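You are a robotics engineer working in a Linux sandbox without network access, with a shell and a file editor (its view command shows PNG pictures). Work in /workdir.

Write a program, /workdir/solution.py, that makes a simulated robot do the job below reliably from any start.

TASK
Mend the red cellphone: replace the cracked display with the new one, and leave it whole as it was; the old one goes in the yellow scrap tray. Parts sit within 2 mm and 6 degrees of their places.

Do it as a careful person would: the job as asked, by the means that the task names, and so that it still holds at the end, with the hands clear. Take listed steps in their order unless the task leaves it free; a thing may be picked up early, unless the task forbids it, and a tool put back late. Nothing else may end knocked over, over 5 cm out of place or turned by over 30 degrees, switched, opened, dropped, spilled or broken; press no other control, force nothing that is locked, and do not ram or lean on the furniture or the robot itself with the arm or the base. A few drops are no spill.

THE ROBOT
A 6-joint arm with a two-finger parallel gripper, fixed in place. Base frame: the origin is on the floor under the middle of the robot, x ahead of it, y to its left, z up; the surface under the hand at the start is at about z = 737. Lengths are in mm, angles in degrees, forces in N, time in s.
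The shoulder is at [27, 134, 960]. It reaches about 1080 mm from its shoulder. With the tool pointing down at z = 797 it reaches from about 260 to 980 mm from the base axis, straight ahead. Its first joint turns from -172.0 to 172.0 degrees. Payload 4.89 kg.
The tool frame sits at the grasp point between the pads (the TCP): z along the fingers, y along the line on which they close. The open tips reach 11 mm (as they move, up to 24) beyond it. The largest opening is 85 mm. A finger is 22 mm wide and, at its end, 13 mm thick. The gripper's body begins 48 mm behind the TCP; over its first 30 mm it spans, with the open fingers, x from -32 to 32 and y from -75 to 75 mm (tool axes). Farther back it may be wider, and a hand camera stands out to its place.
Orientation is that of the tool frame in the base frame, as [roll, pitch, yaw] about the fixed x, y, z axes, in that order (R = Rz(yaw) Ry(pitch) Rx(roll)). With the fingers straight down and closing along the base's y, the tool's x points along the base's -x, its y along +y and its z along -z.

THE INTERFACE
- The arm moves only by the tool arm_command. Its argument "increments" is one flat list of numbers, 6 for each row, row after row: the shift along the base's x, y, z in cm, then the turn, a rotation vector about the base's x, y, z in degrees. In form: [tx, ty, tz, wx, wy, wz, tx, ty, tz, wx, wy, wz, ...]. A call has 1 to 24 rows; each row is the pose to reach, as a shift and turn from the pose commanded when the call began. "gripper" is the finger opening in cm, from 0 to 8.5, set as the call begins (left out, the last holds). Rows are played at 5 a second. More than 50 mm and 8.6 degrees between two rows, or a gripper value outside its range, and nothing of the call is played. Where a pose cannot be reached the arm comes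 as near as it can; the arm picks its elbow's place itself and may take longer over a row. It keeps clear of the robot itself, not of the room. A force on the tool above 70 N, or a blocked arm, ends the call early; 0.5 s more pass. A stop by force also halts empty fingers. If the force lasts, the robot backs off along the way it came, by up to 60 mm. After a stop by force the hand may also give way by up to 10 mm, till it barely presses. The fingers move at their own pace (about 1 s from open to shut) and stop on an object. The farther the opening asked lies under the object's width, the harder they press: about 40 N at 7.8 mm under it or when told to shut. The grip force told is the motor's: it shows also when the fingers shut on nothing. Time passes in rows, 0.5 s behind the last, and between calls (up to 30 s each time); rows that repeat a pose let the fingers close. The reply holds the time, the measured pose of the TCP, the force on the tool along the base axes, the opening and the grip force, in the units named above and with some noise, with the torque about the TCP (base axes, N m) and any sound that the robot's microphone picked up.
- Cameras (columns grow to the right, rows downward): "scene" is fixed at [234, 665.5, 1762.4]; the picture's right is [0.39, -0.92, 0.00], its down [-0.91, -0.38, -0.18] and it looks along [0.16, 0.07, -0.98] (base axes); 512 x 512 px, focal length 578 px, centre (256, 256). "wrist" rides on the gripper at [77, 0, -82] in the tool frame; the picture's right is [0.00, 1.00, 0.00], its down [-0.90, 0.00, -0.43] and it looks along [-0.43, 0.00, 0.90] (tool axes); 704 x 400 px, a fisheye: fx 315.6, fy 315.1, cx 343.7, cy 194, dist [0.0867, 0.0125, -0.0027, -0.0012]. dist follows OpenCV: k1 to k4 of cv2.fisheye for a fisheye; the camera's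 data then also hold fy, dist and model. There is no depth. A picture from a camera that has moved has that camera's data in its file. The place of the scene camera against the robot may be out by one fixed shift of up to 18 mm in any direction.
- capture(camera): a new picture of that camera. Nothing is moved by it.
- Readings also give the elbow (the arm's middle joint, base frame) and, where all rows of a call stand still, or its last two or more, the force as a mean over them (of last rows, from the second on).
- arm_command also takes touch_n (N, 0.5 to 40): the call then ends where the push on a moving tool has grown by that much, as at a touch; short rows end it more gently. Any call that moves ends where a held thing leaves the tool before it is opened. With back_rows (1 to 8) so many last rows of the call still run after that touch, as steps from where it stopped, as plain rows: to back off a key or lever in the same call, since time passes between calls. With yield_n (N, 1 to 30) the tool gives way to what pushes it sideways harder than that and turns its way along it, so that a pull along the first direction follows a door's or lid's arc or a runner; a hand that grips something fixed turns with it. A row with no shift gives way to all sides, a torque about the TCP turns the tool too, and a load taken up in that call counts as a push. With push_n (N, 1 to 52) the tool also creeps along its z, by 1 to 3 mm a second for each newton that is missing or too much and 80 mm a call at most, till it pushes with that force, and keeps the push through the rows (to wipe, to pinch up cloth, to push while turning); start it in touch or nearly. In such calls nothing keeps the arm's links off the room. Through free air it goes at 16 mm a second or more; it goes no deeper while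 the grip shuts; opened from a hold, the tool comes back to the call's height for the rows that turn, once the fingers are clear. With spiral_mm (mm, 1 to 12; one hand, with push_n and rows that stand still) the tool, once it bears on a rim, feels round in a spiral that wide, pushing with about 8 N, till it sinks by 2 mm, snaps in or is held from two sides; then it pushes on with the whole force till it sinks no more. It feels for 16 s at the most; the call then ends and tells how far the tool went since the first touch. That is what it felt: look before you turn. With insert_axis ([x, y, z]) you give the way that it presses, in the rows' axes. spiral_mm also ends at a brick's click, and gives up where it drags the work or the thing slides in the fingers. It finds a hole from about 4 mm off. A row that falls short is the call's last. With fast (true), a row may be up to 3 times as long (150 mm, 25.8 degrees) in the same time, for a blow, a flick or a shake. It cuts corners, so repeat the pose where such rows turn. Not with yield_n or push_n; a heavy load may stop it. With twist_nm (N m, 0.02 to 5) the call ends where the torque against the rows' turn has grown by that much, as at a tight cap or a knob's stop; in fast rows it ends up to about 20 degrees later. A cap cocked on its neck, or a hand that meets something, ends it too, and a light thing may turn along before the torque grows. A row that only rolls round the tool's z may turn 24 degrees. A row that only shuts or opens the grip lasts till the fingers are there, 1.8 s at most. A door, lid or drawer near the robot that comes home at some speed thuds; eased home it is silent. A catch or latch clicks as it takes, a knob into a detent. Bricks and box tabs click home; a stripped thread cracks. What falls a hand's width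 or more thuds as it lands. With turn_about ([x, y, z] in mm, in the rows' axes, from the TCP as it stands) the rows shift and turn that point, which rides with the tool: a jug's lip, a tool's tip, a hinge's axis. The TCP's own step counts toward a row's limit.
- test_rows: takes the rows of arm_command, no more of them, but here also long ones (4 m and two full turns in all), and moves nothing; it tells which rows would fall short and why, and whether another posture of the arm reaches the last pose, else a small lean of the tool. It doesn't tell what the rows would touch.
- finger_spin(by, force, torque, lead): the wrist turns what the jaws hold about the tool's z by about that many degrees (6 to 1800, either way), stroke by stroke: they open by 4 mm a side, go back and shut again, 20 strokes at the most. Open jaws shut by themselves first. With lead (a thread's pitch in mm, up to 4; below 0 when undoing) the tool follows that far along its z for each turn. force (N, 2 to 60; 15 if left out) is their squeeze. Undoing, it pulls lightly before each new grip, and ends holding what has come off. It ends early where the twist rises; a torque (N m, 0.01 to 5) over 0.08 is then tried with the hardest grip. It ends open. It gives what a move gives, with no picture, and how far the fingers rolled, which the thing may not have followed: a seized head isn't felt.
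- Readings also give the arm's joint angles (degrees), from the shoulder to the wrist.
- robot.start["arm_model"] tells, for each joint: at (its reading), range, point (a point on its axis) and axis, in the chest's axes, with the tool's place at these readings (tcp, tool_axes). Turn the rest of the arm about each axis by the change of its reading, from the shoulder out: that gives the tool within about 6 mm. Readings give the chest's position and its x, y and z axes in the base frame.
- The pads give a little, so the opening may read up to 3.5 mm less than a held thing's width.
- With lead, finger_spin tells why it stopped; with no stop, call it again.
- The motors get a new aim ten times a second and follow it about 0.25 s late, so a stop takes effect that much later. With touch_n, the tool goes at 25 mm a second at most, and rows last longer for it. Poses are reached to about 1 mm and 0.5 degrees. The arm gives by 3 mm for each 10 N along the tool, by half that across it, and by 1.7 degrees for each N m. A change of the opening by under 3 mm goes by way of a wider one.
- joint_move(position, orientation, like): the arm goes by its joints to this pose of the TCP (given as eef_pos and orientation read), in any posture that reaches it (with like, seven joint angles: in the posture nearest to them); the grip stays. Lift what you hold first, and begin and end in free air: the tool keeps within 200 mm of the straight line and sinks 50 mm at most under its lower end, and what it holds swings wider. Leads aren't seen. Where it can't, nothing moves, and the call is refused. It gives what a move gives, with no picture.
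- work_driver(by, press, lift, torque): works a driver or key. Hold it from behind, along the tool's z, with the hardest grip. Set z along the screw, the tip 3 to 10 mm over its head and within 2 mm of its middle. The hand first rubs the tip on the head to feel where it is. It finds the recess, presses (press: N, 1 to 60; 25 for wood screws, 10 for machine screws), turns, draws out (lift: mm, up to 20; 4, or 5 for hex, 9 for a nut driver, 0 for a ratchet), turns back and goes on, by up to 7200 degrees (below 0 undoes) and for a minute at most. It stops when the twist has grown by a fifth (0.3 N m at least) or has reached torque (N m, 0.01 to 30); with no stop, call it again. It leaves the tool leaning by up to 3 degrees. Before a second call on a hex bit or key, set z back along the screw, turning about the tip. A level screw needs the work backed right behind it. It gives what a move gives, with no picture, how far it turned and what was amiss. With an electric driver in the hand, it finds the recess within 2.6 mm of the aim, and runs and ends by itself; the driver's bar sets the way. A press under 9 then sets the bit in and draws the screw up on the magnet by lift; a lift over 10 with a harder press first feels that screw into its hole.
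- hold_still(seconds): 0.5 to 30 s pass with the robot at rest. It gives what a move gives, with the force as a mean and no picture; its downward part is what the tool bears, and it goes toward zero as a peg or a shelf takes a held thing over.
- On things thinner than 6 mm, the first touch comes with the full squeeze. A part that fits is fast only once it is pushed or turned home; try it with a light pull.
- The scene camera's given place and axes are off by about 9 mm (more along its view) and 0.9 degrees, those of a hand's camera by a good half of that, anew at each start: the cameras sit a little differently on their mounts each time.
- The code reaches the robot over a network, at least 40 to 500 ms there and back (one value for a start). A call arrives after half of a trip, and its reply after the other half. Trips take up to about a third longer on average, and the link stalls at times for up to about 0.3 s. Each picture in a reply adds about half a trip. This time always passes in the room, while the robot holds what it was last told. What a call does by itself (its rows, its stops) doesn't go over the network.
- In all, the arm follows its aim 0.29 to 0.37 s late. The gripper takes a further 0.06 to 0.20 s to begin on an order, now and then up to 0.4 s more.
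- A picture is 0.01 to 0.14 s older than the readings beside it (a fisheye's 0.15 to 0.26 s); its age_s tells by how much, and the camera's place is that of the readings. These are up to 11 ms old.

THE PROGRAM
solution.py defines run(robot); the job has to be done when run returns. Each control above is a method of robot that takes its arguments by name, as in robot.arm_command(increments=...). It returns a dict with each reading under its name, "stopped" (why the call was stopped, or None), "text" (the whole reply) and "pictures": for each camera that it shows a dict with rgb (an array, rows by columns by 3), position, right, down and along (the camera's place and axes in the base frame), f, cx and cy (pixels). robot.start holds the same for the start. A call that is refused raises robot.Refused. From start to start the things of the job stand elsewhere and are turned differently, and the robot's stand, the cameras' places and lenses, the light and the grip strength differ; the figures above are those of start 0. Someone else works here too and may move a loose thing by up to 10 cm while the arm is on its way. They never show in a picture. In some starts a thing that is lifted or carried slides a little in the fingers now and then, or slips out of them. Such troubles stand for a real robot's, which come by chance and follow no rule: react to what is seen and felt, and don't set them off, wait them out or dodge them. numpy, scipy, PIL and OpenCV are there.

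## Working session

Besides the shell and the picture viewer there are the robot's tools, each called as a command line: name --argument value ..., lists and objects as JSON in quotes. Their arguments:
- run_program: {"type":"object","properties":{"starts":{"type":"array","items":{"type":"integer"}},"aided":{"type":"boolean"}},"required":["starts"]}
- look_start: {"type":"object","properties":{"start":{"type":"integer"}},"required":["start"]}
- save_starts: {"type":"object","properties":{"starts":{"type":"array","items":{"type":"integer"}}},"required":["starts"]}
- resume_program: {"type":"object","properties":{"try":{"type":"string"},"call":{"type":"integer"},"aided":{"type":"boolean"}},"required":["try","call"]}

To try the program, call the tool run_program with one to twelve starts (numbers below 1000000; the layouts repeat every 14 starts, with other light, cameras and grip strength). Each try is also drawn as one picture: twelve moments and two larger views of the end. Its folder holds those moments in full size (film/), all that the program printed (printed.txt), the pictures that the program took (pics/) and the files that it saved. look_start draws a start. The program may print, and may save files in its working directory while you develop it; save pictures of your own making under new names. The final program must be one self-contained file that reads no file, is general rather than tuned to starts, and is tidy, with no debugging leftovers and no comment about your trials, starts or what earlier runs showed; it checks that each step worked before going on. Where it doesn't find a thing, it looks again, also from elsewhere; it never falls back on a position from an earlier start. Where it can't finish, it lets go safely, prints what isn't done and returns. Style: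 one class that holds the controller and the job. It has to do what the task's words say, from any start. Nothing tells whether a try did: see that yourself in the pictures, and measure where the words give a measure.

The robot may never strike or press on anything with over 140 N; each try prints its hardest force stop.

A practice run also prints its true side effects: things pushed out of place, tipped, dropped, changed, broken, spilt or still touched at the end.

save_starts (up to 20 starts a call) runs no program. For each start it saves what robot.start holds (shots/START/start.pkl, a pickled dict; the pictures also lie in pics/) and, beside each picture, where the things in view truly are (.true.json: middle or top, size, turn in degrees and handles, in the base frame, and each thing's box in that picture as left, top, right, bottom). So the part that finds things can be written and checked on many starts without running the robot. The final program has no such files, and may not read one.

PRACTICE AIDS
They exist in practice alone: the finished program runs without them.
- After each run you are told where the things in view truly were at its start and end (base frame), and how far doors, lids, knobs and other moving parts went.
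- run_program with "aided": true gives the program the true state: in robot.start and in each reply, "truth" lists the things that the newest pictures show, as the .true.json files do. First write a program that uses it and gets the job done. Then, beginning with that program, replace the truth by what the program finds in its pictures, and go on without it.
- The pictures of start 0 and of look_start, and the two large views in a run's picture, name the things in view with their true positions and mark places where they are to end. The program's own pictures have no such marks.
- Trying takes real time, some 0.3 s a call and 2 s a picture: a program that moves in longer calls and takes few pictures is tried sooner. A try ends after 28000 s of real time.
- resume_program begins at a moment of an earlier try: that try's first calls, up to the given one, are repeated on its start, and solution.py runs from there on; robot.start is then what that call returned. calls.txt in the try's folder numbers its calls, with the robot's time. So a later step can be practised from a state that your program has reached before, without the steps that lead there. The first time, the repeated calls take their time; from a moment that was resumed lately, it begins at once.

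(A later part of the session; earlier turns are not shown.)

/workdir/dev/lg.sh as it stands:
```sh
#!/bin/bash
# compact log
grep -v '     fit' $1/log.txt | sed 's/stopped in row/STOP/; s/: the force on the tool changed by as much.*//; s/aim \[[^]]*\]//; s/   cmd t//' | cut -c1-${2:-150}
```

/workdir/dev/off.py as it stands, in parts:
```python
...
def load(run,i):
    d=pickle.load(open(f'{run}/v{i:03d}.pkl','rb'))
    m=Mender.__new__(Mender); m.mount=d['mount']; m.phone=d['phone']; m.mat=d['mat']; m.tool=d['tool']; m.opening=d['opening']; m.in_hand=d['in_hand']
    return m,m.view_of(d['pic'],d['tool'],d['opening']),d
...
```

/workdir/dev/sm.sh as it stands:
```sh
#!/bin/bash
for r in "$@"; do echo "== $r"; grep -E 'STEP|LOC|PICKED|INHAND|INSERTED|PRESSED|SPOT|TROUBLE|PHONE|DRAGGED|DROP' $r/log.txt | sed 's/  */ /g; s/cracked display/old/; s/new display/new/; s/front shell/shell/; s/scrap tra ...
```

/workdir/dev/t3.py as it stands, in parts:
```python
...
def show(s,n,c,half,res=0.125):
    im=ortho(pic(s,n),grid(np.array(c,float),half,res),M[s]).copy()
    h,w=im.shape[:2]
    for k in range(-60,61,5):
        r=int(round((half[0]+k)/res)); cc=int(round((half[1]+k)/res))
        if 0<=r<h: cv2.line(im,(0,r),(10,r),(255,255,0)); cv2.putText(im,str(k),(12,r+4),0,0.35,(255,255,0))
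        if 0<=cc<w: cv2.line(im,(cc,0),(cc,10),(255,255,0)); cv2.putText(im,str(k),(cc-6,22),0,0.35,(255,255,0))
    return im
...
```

```bash
cd /workdir; dev/lg.sh runs/021_start28 135 | sed -n '/DROP/,$p' | grep -v "PIC " | cut -c1-125 | head -30; dev/sm.sh runs/021_start35 | sed -n '/DROP/,$p' | head -8;  dev/lg.sh runs/021_start33 260 | sed -n '/DROP crack/,$p' | grep "PIC " | head -5 | sed "s/\[('.*('crack/ crack/"; grep -n "DROP crack" -A12 runs/021_start33/log.txt | grep fit | cut -c1-120
```

```text
 DROP front shell [329.32 642.1  770.38   0.     0.1   -0.3 ]
 74.4 n 3 p [329.1, 642.1, 793.3] o [-180.0, -0.1, 179.7]  F [-0.07, -0.15, -0.04] op 56.3 0.2   
 TROUBLE test drop of front shell
 76.1 n 4 p [353.4, 677.5, 826.7] o [-180.0, -0.1, 179.7]  F [0.11, 0.33, 0.31] op 85.1 0.0   
 78.3 n 4 p [352.2, 605.5, 828.8] o [180.0, 0.0, -178.7]  F [0.1, -0.76, 0.02] op 85.1 0.0   
 LOC front shell [329.47 641.   744.08  17.75  -0.11   0.77] q1.00 78.3
 PICK front shell
 DRAG front shell
 80.4 n 3 p [331.0, 640.4, 793.8] o [179.9, 0.0, -179.6]  F [0.1, 0.8, 0.1] op 5.9 0.8   
 81.7 n 2 p [330.0, 640.4, 794.6] o [180.0, -0.1, -179.5]  F [0.2, -1.8, 0.4] op 0.0 21.8   
 83.4 n 4 p [329.6, 641.2, 785.1] o [180.0, -0.1, -179.5]  F [0.1, -0.1, 0.7] op 0.0 22.0 T  
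 86.7 n 24 p [328.8, 641.2, 776.8] o [180.0, -0.1, -179.5]  F [-0.3, -0.2, 0.6] op 0.0 22.1 T STOP 12
 92.4 n 24 p [306.7, 601.9, 761.3] o [180.0, -0.1, -179.5]  F [-0.6, 0.1, -0.6] op 0.0 22.2   
 94.1 n 4 p [306.6, 602.7, 775.6] o [180.0, -0.1, -179.5]  F [0.7, -0.8, -0.8] op 0.0 21.8   
 DRAGGED [-22.5  -38.97   0.  ]
 TROUBLE the front shell had to be drawn clear
 95.4 n 2 p [305.8, 601.1, 795.7] o [180.0, -0.1, -179.5]  F [-0.9, 0.3, -0.3] op 0.0 21.6   
 97.2 n 4 p [327.3, 638.1, 828.8] o [-179.9, -0.1, -179.5]  F [-0.04, 0.4, 0.4] op 85.4 0.1   
 101.1 n 4 p [351.7, 605.9, 834.4] o [180.0, 0.0, 179.8]  F [0.23, -0.16, 0.05] op 85.4 0.1   
 LOC front shell [329.64 640.14 743.76  16.79  -0.23  -0.22] q1.00 101.1
 PICK front shell
 DRAG front shell
 103.8 n 3 p [329.2, 639.8, 795.5] o [180.0, -0.1, 179.8]  F [0.9, 0.5, -0.5] op 0.1 20.0   
 105.5 n 4 p [329.2, 639.8, 786.0] o [-179.9, -0.1, 179.8]  F [0.7, 0.5, 0.6] op 0.1 20.1 T  
 108.9 n 23 p [329.4, 640.5, 776.6] o [180.0, 0.0, 179.8]  F [-0.4, -0.6, 0.2] op 0.1 20.0 T STOP 13
 114.6 n 24 p [328.8, 596.6, 760.9] o [179.8, 0.0, 179.8]  F [-1.0, 3.6, 3.9] op 0.1 20.4   
 116.3 n 4 p [328.9, 595.3, 772.6] o [-179.9, -0.1, 179.8]  F [-0.2, 0.5, 0.3] op 0.1 20.4   
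 DRAGGED [ -0. -45.   0.]
 TROUBLE the front shell had to be drawn clear
 117.8 n 3 p [328.7, 595.2, 792.8] o [180.0, -0.1, 179.8]  F [0.3, 0.2, 1.1] op 0.1 20.5   
 DROP shell [344.58 652.16 772.71 -0.1 -0.1 -0.1 ]
 TROUBLE test drop of shell
 LOC shell [344.99 650.61 745.91 22.9 0.04 0.06] q1.00 74.6
 DRAGGED [-11.65 -43.47 0. ]
 TROUBLE the shell had to be drawn clear
 LOC shell [344.75 650.53 746.31 23.32 0.02 0.01] q1.00 94.6
 DRAGGED [ 11.65 -43.47 0. ]
 TROUBLE the shell had to be drawn clear
  PIC 26  crack', [454.0, 630.0, 753.0], -78.0, 60)]
  PIC 27  crack', [454.0, 630.0, 753.0], -78.0, 60)]
  PIC 28  crack', [454.0, 630.0, 753.0], -78.0, 60)]
  PIC 29  crack', [454.0, 630.0, 753.0], -78.0, 60)]
  PIC 30  crack', [454.0, 630.0, 753.0], -78.0, 60)]
157-     fit scrap tray 1 [482.39 568.07 736.68  -0.61  -0.61 101.61] q0.95
160-     fit scrap tray 2 [482.17 568.01 737.12  -0.07   0.15 101.63] q0.92
161-     fit scrap tray 2 [482.17 568.05 737.04  -0.     0.   101.63] q0.92
```

```bash
cd /workdir; python - <<'EOF'
import pickle,numpy as np,cv2
ims=[]
for run,i in (('021_start28',15),('021_start28',16),('021_start33',26),('021_start33',28)):
    d=pickle.load(open(f'runs/{run}/v{i:03d}.pkl','rb')); im=np.ascontiguousarray(d['pic']['rgb'][...,::-1]); cv2.putText(im,run+' '+str(i),(8,24),0,0.8,(0,255,255),2); ims.append(im)
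cv2.imwrite('/tmp/show.png',np.vstack([np.hstack(ims[i:i+2]) for i in range(0,len(ims),2)]))
EOF
```

```text
(no output)
```

View /tmp/show.png

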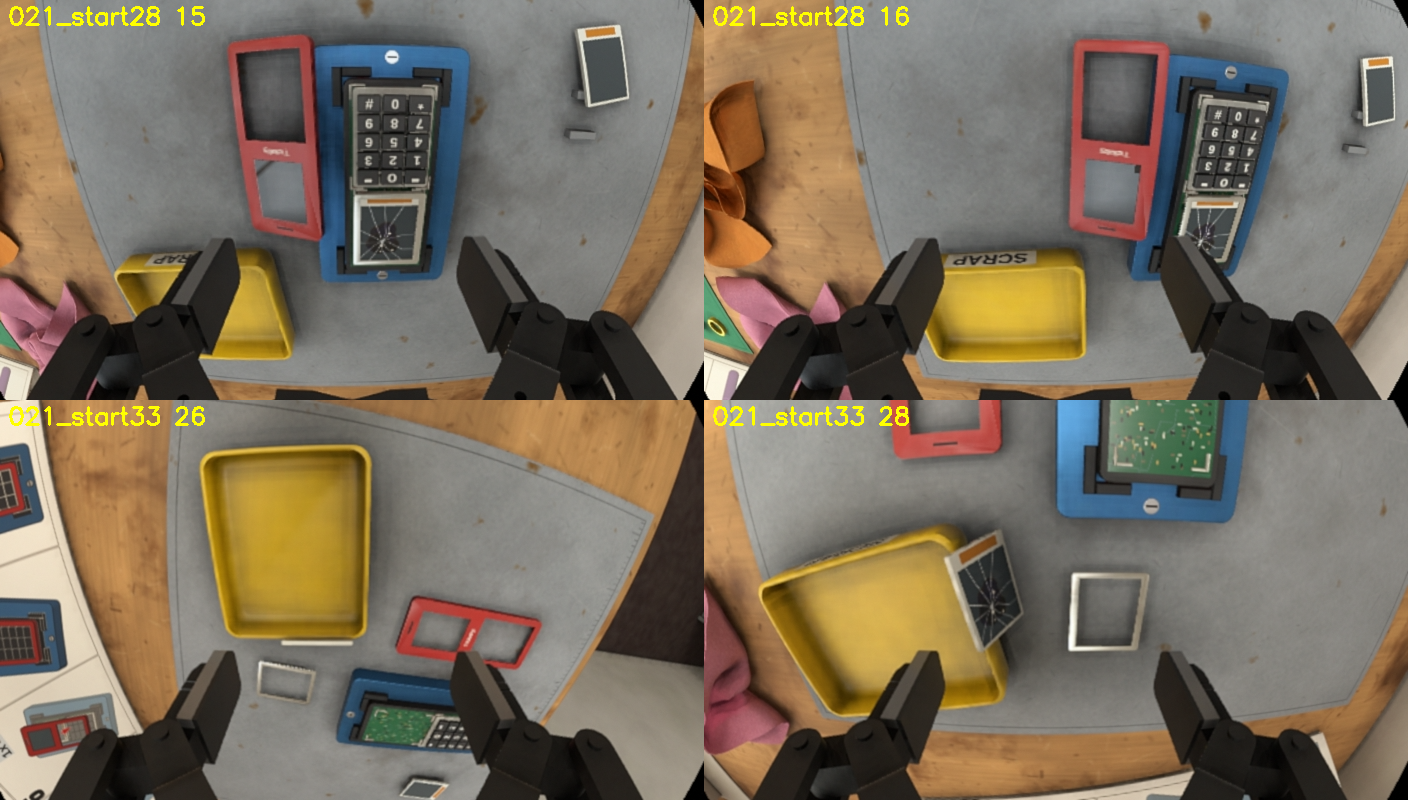

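```bash
cd /workdir && wc -l dev/*.py && cat dev/main.py | sed -n 1,420p
```

```text
    63 dev/base.py
    50 dev/debug.py
    33 dev/drop.py
    35 dev/ds.py
   876 dev/main.py
   804 dev/main_v1.py
    14 dev/mont.py
    19 dev/off.py
     7 dev/show.py
    12 dev/t1.py
    21 dev/t10.py
    13 dev/t11.py
    29 dev/t12.py
     7 dev/t13.py
    13 dev/t2.py
    12 dev/t20.py
    29 dev/t21.py
    16 dev/t3.py
    15 dev/t4.py
    10 dev/t5.py
    23 dev/t6.py
    35 dev/t7.py
    19 dev/t8.py
    10 dev/t9.py
   157 dev/v2.py
    58 dev/vis.py
  2380 total
"""Replace the cracked display of the red cellphone.

The front shell and the bezel come off and wait on the mat, the cracked display
goes into the scrap tray, and the new display, the bezel and the shell go in.
Things are found by fitting their outlines to pictures of the hand camera, which
is first calibrated on the phone. Heights are found by touch, and the latches are
checked by their sound.

Poses are 4 x 4 matrices in mm and degrees. The frame of a part lies in the middle
of its underside, with z up and x toward the end of the phone that has the display.
"""
from collections import namedtuple
from itertools import product

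import cv2
import numpy as np
from numpy.linalg import inv, norm
from scipy.spatial.transform import Rotation

Outline = namedtuple('Outline', 'points outward channel side')
Part = namedtuple('Part', 'name length width height seat play rails outline')
View = namedtuple('View', 'levels lens tool opening')
Edges = namedtuple('Edges', 'points pixels normals weights seen')


def pose(shift=(0, 0, 0), turn=(0, 0, 0)):
    """The pose with this shift and rotation vector."""
    result = np.eye(4)
    result[:3, :3] = Rotation.from_rotvec(turn, degrees=True).as_matrix()
    result[:3, 3] = shift
    return result


def turn_of(frame):
    return Rotation.from_matrix(frame[:3, :3]).as_rotvec(degrees=True)


def yaw_of(frame):
    return np.degrees(np.arctan2(frame[1, 0], frame[0, 0]))


def bearing_of(frame):
    return np.degrees(np.arctan2(frame[1, 3], frame[0, 3]))


def tilt_of(frame):
    return np.degrees(np.arccos(min(abs(frame[2, 2]), 1)))


def flat(frame, height):
    """The frame laid level at this height."""
    return pose((*frame[:2, 3], height), (0, 0, yaw_of(frame)))


def raised(frame, by):
    return pose((0, 0, by)) @ frame


def carry(frame, points):
    return np.asarray(points) @ frame[:3, :3].T + frame[:3, 3]


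def over(frame, points, half_length, half_width):
    """Which points lie over or under a rectangle around the frame's origin."""
    return (np.abs(carry(inv(frame), points)[..., :2]) < (half_length, half_width)).all(-1)


def wrap(angle):
    return (angle + 180) % 360 - 180


def finger_reach(opening):
    """How far the fingertips reach beyond the TCP."""
    return np.interp(opening, (0, 20, 35.5, 38.6, 42.6, 48.4, 56.4, 70.2, 85.1),
                     (23.7, 24.2, 23.1, 22.65, 22.15, 21.3, 19.8, 16.2, 10.8))


def outline(*rectangles):
    """Samples along rectangles (x from, x to, half width, corner, profile, channel, side).

    The profile lists (outward, z) points of the rim's cross section. The side is 1
    where the channel's colour lies inside the rectangle, -1 where it lies outside.
    """
    samples = []
    for x0, x1, half, corner, profile, channel, side in rectangles:
        profile = np.array(profile + profile[-1:] * (4 - len(profile)), float)
        for outward, start, end in (((-1, 0), (x0, -half), (x0, half)), ((1, 0), (x1, -half), (x1, half)),
                                    ((0, -1), (x0, -half), (x1, -half)), ((0, 1), (x0, half), (x1, half))):
            span = np.subtract(end, start)
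            for along in np.linspace(corner, norm(span) - corner, int(norm(span) / 2.5)):
                xy = start + span * along / norm(span) + profile[:, :1] * outward
                samples.append((np.c_[xy, profile[:, 1]], (*outward, 0), channel, side))
    return Outline(*map(np.array, zip(*samples)))


LIGHT, RED, YELLOW = range(3)
CHANNELS = np.float32([[1 / 3, 1 / 3, 1 / 3], [1, -1, 0], [0, 1, -1]])

# seat: the part's place along the phone; play: how far above it the part may stop and
# still be in; rails: the finger opening that presses a latching part home.
SHELL = Part('front shell', 112, 48, 6, seat=0, play=1.2, rails=39, outline=outline(
    (-56, 56, 24, 7, [(0, 1.2), (0, 4.6), (-0.3, 5.2), (-1.5, 5.7)], RED, 1),
    (-50, -3, 18.5, 1.5, [(0, 5.7), (0, 5)], RED, -1),
    (7.9, 45.7, 15.4, 1.5, [(0, 5.7), (0, 5)], RED, -1)))
BEZEL = Part('bezel', 46, 38.4, 4, seat=25, play=0.9, rails=30, outline=outline(
    (-22.95, 22.95, 19.2, 2.5, [(0, 3.3), (0, 2.9)], LIGHT, 1),
    (-20, 20, 15.45, 1.5, [(0, 3.3), (0, 2.9)], LIGHT, -1)))
NEW = Part('new display', 46, 35, 3, seat=25, play=0.6, rails=None, outline=outline(
    (-23.05, 22.9, 17.45, 2.5, [(0, 2.1)], LIGHT, 1),
    (-15.7, 20.9, 15.35, 1.5, [(0, 2.35)], LIGHT, -1),
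    (-21.9, -17.55, 11.85, 1.5, [(0, 2.35)], RED, 1)))
OLD = NEW._replace(name='cracked display')
TRAY = Part('scrap tray', 120, 95, 24, seat=None, play=None, rails=None, outline=outline(
    (-60, 60, 47.5, 14, [(-1.1, 24), (-0.1, 22.5), (-4, 0)], YELLOW, 1)))
THINGS = SHELL, BEZEL, NEW, OLD, TRAY

DOWN = pose(turn=(0, 180, 0))   # tool pointing down, with the camera on the -x side
ROUGH_TABLE = 737.0             # first guess of the table's height
BOARD_OVER_MAT = 22.0
BOARD_OVER_HOLDER = 8.0
HOLDER = (70, 37)               # half length and half width
TRAY_FLOOR = 4.0
MAP_RADIUS, MAP_CELL = 260, 2.0
VIEW_RADIUS = 890               # the hand looks from no farther out than this
SPOT_RADIUS = 830               # parts are laid within this, where there is room
ROUNDS = 16                     # rounds of looking and acting that one step may take

# How far a fit may stray from its guess: along x, y, z and about x, y, z.
LEVEL = (15, 15, 15, 0.01, 0.01, 5)
FREE = (5, 5, 5, 10, 10, 5)
RESTING = (5, 5, 0.01, 0.01, 0.01, 5)
MOUNT = (6, 6, 6, 0.6, 0.6, 0.6)


class Trouble(Exception):
    """An action did not work out; its step looks again and goes on from what it sees."""


class Mender:
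    def __init__(self, robot):
        self.robot = robot
        self.note(robot.start)
        self.aim = self.tool    # commanded pose; self.tool is the measured one
        self.mount = inv(self.tool) @ self.camera_of(robot.start['pictures']['wrist'])
        self.mat = ROUGH_TABLE
        self.phone = None       # frame of the front shell in its place
        self.clutter = None     # map of the places where nothing may be laid
        self.where = {}         # last known pose of each thing
        self.held = None        # the part in the hand, its pose there, the opening on it
        self.in_hand = None
        self.span = None
        self.latched = False
        self.failed_grips = []
        self.drags = []

    # ---------------------------------------------------------------- the job

    def run(self):
        steps = (('find the phone', self.find_phone),
                 ('find the new display, the tray and room to work', self.find_supplies),
                 ('take the front shell off', lambda: self.take_off(SHELL)),
                 ('take the bezel off', lambda: self.take_off(BEZEL)),
                 ('put the cracked display in the scrap tray', self.scrap),
                 ('fit the new display', lambda: self.install(NEW)),
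                 ('fit the bezel', lambda: self.install(BEZEL)),
                 ('fit the front shell', lambda: self.install(SHELL)),
                 ('see that the cracked display is still in the tray', self.scrap))
        for number, (name, step) in enumerate(steps):
            if not self.work(name, step):
                print('Not done:', '; '.join(name for name, _ in steps[number:]))
                break
        else:
            print('The phone is mended and the cracked display is in the tray.')
        self.work('move the hand clear', self.withdraw)

    def work(self, name, step):
        """Repeat a step till it sees that its aim is reached."""
        self.latched, self.failed_grips, self.drags = False, [], []
        for _ in range(ROUNDS):
            try:
                self.let_go()
                if step():
                    return True
            except (Trouble, self.robot.Refused) as trouble:
                print(f'{name}: {trouble}')
        return False

    def find_phone(self):
        for spot in self.phone_spots():
            self.travel(self.eye_pose(spot, 310, -65), opening=85)
            found = self.sightings(SHELL, self.picture(), spot, 250, (BOARD_OVER_MAT,), cell=2)
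            if found:
                self.calibrate(found[0])
                self.feel_height()
                return True
        raise Trouble('the phone is not to be seen')

    def find_supplies(self):
        views = list(self.overviews(0))
        self.map_clutter(views)
        for part in (TRAY, NEW):
            if part.name not in self.where:
                self.locate(part, views)
        self.block(self.clutter, self.where[NEW.name], 50, 40)   # its props are too small for the map
        return True

    def take_off(self, part):
        frame = self.locate(part)
        if self.rests(frame, self.mat):
            return True
        self.pick(part, frame)
        self.lay()
        return False

    def scrap(self):
        tray = self.locate(TRAY)
        frame = self.locate(OLD)
        corners = carry(frame, [(x * OLD.length / 2, y * OLD.width / 2, 0) for x, y in product((-1, 1), repeat=2)])
        if over(tray, corners, TRAY.length / 2, TRAY.width / 2).all() and corners[:, 2].max() < self.mat + TRAY.height:
            return True
        self.pick(OLD, frame)
        self.drop_in_tray(tray)
        return False

    def install(self, part):
        frame = self.locate(part)
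        if self.seated(part, frame):
            if part.rails is None or self.latched:
                return True
            if self.press(part):
                return False
        true_grip = self.pick(part, frame) and self.rests(frame, self.mat)
        if not (true_grip and self.insert(part)):
            self.lay()
        return False

    def withdraw(self):
        self.shift((0, 0, max(self.mat + 200 - self.aim[2, 3], 1)), step=25, opening=85)
        return True

    # ---------------------------------------------------------------- places

    def home(self, part):
        return self.phone @ pose((part.seat, 0, 0))

    def seated(self, part, frame):
        error = inv(self.home(part)) @ frame
        return norm(error[:2, 3]) < 1.7 and abs(yaw_of(error)) < 3 and self.rests(frame, self.phone[2, 3])

    @staticmethod
    def rests(frame, height):
        return tilt_of(frame) < 3 and -3 < frame[2, 3] - height < 1.8

    def ground(self, points):
        """Height of the mat, the holder or the phone under these points."""
        board = self.phone[2, 3]
        return np.select([over(self.phone, points, SHELL.length / 2, SHELL.width / 2), over(self.phone, points, *HOLDER)],
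                         [board, board - BOARD_OVER_HOLDER], self.mat)

    def skyline(self, points, part):
        """Height of the ground with the things on it, but for one part."""
        heights = self.ground(points)
        for other in THINGS:
            if other is not part:
                frame, half = self.where[other.name], np.array([other.length, other.width]) / 2
                hollow = other is TRAY and over(frame, points, *(half - 5))
                top = frame[2, 3] + np.where(hollow, TRAY_FLOOR, other.height)
                heights = np.maximum(heights, top * over(frame, points, *(half + 1)))
        return heights

    def map_clutter(self, views):
        """Mark all that isn't bare mat, which is told by its colour."""
        total, count = 0, 0
        for view in views:
            levels, seen = self.plan_view(view, flat(self.phone, self.mat), MAP_RADIUS, MAP_CELL)
            total = total + seen[..., None] * levels[..., 1:] / (levels[..., :1] + 10)
            count = count + seen
        colour = total / np.maximum(count, 1)[..., None]
        middle = (slice(len(colour) // 4, -len(colour) // 4),) * 2
        odd = norm(colour - np.median(colour[middle][count[middle] > 0], axis=0), axis=2) > 0.15
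        odd = cv2.morphologyEx(np.uint8(odd | (count == 0)), cv2.MORPH_OPEN, np.ones((7, 7), np.uint8))
        labels = cv2.connectedComponents(1 - odd)[1]
        self.clutter = np.uint8(labels != np.argmax(np.bincount(labels[middle].ravel(), 1 - odd[middle].ravel())))
        self.block(self.clutter, self.phone, *HOLDER)

    def block(self, chart, frame, half_length, half_width):
        box = [(x * half_length, y * half_width, 0) for x, y in ((-1, -1), (-1, 1), (1, 1), (1, -1))]
        cells = (carry(inv(self.phone) @ frame, box)[:, 1::-1] + MAP_RADIUS) / MAP_CELL
        cv2.fillConvexPoly(chart, np.int32(np.rint(cells)), 1)

    def free_spot(self, part):
        """A near place on the mat with room for the part and the fingers, over a clear way."""
        chart = self.clutter.copy()
        for other in THINGS:
            if other is not part and other.name in self.where:
                self.block(chart, self.where[other.name], other.length / 2 + 5, other.width / 2 + 10)

        def covered(half_length, half_width):
            size = (int(half_width / MAP_CELL) * 2 + 1, int(half_length / MAP_CELL) * 2 + 1)
            return 1 - cv2.blur(np.float32(1 - chart), size, borderType=cv2.BORDER_CONSTANT)

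        cells = np.moveaxis(np.indices(chart.shape), 0, -1)
        here = ((inv(self.phone) @ self.aim)[:2, 3] + MAP_RADIUS) / MAP_CELL
        places = carry(self.phone, np.dstack([cells * MAP_CELL - MAP_RADIUS, np.zeros(chart.shape)]))
        cost = MAP_CELL * norm(cells - here, axis=2)
        cost += 2 * np.maximum(norm(places[..., :2], axis=2) - SPOT_RADIUS, 0)
        cost += 30000 * covered(part.length / 2 + (10 if self.held_across() else 22), part.width / 2 + 26)
        cost += 200 * covered(part.length / 2 + 25, part.width / 2 + 40)
        under = covered(part.length / 2, part.width / 2)
        for share in np.linspace(0.1, 0.9, 9):
            way = np.clip(np.int32(here + share * (cells - here)), 0, len(chart) - 1)
            cost += 25 * under[way[..., 0], way[..., 1]]
        best = places[np.unravel_index(np.argmin(cost), cost.shape)]
        return pose((*best[:2], self.mat), (0, 0, yaw_of(self.phone)))

    # ---------------------------------------------------------------- handling

    def feel_height(self):
        """Touch the holder on both sides of the phone; correct all heights by that."""
        opening = SHELL.width + 9
        contact = raised(self.facing(self.phone), finger_reach(opening) - BOARD_OVER_HOLDER)
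        self.travel(raised(contact, 22), opening=opening)
        self.settle(raised(contact, 22))
        if not self.touch(38):
            raise Trouble('the holder is not where it was seen')
        error = self.tool[2, 3] - finger_reach(self.opening) + BOARD_OVER_HOLDER - self.phone[2, 3]
        self.phone = self.where[SHELL.name] = raised(self.phone, error)
        self.mount = pose((0, 0, -error)) @ self.mount
        self.mat = self.phone[2, 3] - BOARD_OVER_MAT
        for part in (BEZEL, OLD):
            self.where[part.name] = self.home(part)

    def grips(self, part, frame):
        """Grips with room for the fingers, best first: the part's pose in the hand, the width between the pads."""
        sides = [(0, part.width, part.length)]
        if part.length < 70 and self.ground(frame[:3, 3]) < self.phone[2, 3]:
            sides.append((90, part.length, part.width))
        seated, options = self.seated(part, frame), []
        for (turn, width, length), sixths, lean in product(sides, (0, -1, 1, -2, 2), (0, -12, 12, -24, 24)):
            # A leaning hand grips with the lower corners of its pads.
            spot = (pose(turn=(0, 0, turn)) @ pose((length * sixths / 6 + 5 * np.sign(lean), 0, 0), (0, lean, 0))
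                    @ pose((-11 * np.sign(lean), 0, 0)))
            hands = [spot @ pose((0, 0, finger_reach(width)), (0, 0, flip)) @ DOWN for flip in (0, 180)]
            hand = min(hands, key=lambda h: max(abs(self.twist(at @ h)) for at in (frame, self.home(part))))
            if seated:
                return [(inv(hand), width)]
            tips = carry(frame @ spot, [(x, y * (width / 2 + out), 0) for x, y, out
                                        in product((-12, -6, 0, 6, 12), (-1, 1), (3, 7, 11, 15, 18))])
            buried = max((self.skyline(tips, part) - tips[:, 2]).max(), 0)
            failures = sum(width == tried and norm(place - tips.mean(0)) < 3.5 for tried, place in self.failed_grips)
            if buried < 0.65 * part.height and tilt_of(frame @ hand) < 35:
                cost = buried + abs(sixths) * length / 36 + turn / 90 + abs(lean) / 8 + 2.5 * failures
                options.append((cost, inv(hand), width))
        return [option[1:] for option in sorted(options, key=lambda option: option[0])]

    def drag(self, part, frame):
        """Set the shut fingertips on a part and draw it toward open mat."""
        room = carry(flat(frame, self.mat), [(x * (part.length / 2 + 3), y * (part.width / 2 + 20), 0)
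                                             for x, y in product(np.linspace(-1, 1, 15), repeat=2)])

        def cost(way):
            heights = [self.skyline(room + share * way, part).mean() for share in (0.3, 0.6, 1, 1, 1)]
            outward = max(norm((frame[:3, 3] + way)[:2]) - SPOT_RADIUS, 0)
            return np.mean(heights) + outward / 50 + sum(norm(way - tried) < 15 for tried in self.drags)

        way = min((pose(turn=(0, 0, yaw))[:3, 0] * length for length in (28, 45) for yaw in range(0, 360, 15)), key=cost)
        self.failed_grips = []
        self.drags.append(way)
        top = raised(self.facing(flat(frame, frame[2, 3])), part.height + finger_reach(0))
        rise = 17 * np.sin(np.radians(tilt_of(frame)))
        self.travel(raised(top, rise + 7), opening=1)
        if self.touch(rise + 16):
            self.shift(way, step=2, hold=1, push_n=4)
            self.where[part.name] = flat(pose(way) @ frame, self.mat)
        self.shift((0, 0, 14), step=4)

    def pick(self, part, frame):
        """Grip and lift a part. Tells whether it is held across, with the tips level with its foot."""
        in_phone = self.seated(part, frame)
        resting = in_phone or self.rests(frame, self.mat)
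        if in_phone:
            frame = self.home(part)
        elif tilt_of(frame) < 2:
            frame = flat(frame, frame[2, 3])
        for in_hand, width in self.grips(part, frame) if in_phone or len(self.failed_grips) < 3 else ():
            level = frame @ inv(in_hand)
            if self.reachable(level @ pose((0, 0, -40))):
                break
        else:
            self.drag(part, frame)
            raise Trouble(f'the {part.name} had to be drawn clear')
        self.failed_grips.append((width, carry(level, (0, 0, finger_reach(width)))))
        # The shell is flush with the phone's body, so the tips have to stop above the seam.
        over_seam = part is SHELL and self.ground(frame[:3, 3]) > frame[2, 3] - 2.5 > self.mat + 15
        opening = width + (4.6 if in_phone and not over_seam else 7.5)
        hover = level @ pose((0, 0, -part.height - 4))
        self.travel(hover, opening=opening)
        self.settle(hover)
        if over_seam:
            self.lower(level @ pose((0, 0, -0.9)))
            self.settle(level @ pose((0, 0, -0.9)), tolerance=0.55)
        else:
            self.touch(part.height + (8 if resting else 5.5))
        short = finger_reach(width) - finger_reach(opening) - (inv(level) @ self.tool)[2, 3]
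        if short > 0.75 * part.height:
            raise Trouble(f'the fingers did not get down beside the {part.name}')
        self.grip(width - 5.5)
        if abs(self.opening - width) > 2:
            self.grip(opening)
            raise Trouble(f'the fingers missed the {part.name}')
        in_hand[::2, 3] = (inv(self.tool) @ frame)[::2, 3]
        self.held, self.in_hand, self.span, self.latched = part, in_hand, self.opening, False
        if self.shift((0, 0, 14), step=3, touch_n=25):
            self.release()
            raise Trouble(f'the {part.name} does not come up')
        self.failed_grips = []
        return width == part.width and abs(short) < 1.8 and tilt_of(in_hand) < 1

    def held_across(self):
        return abs(self.in_hand[1, 1]) > 0.7
```

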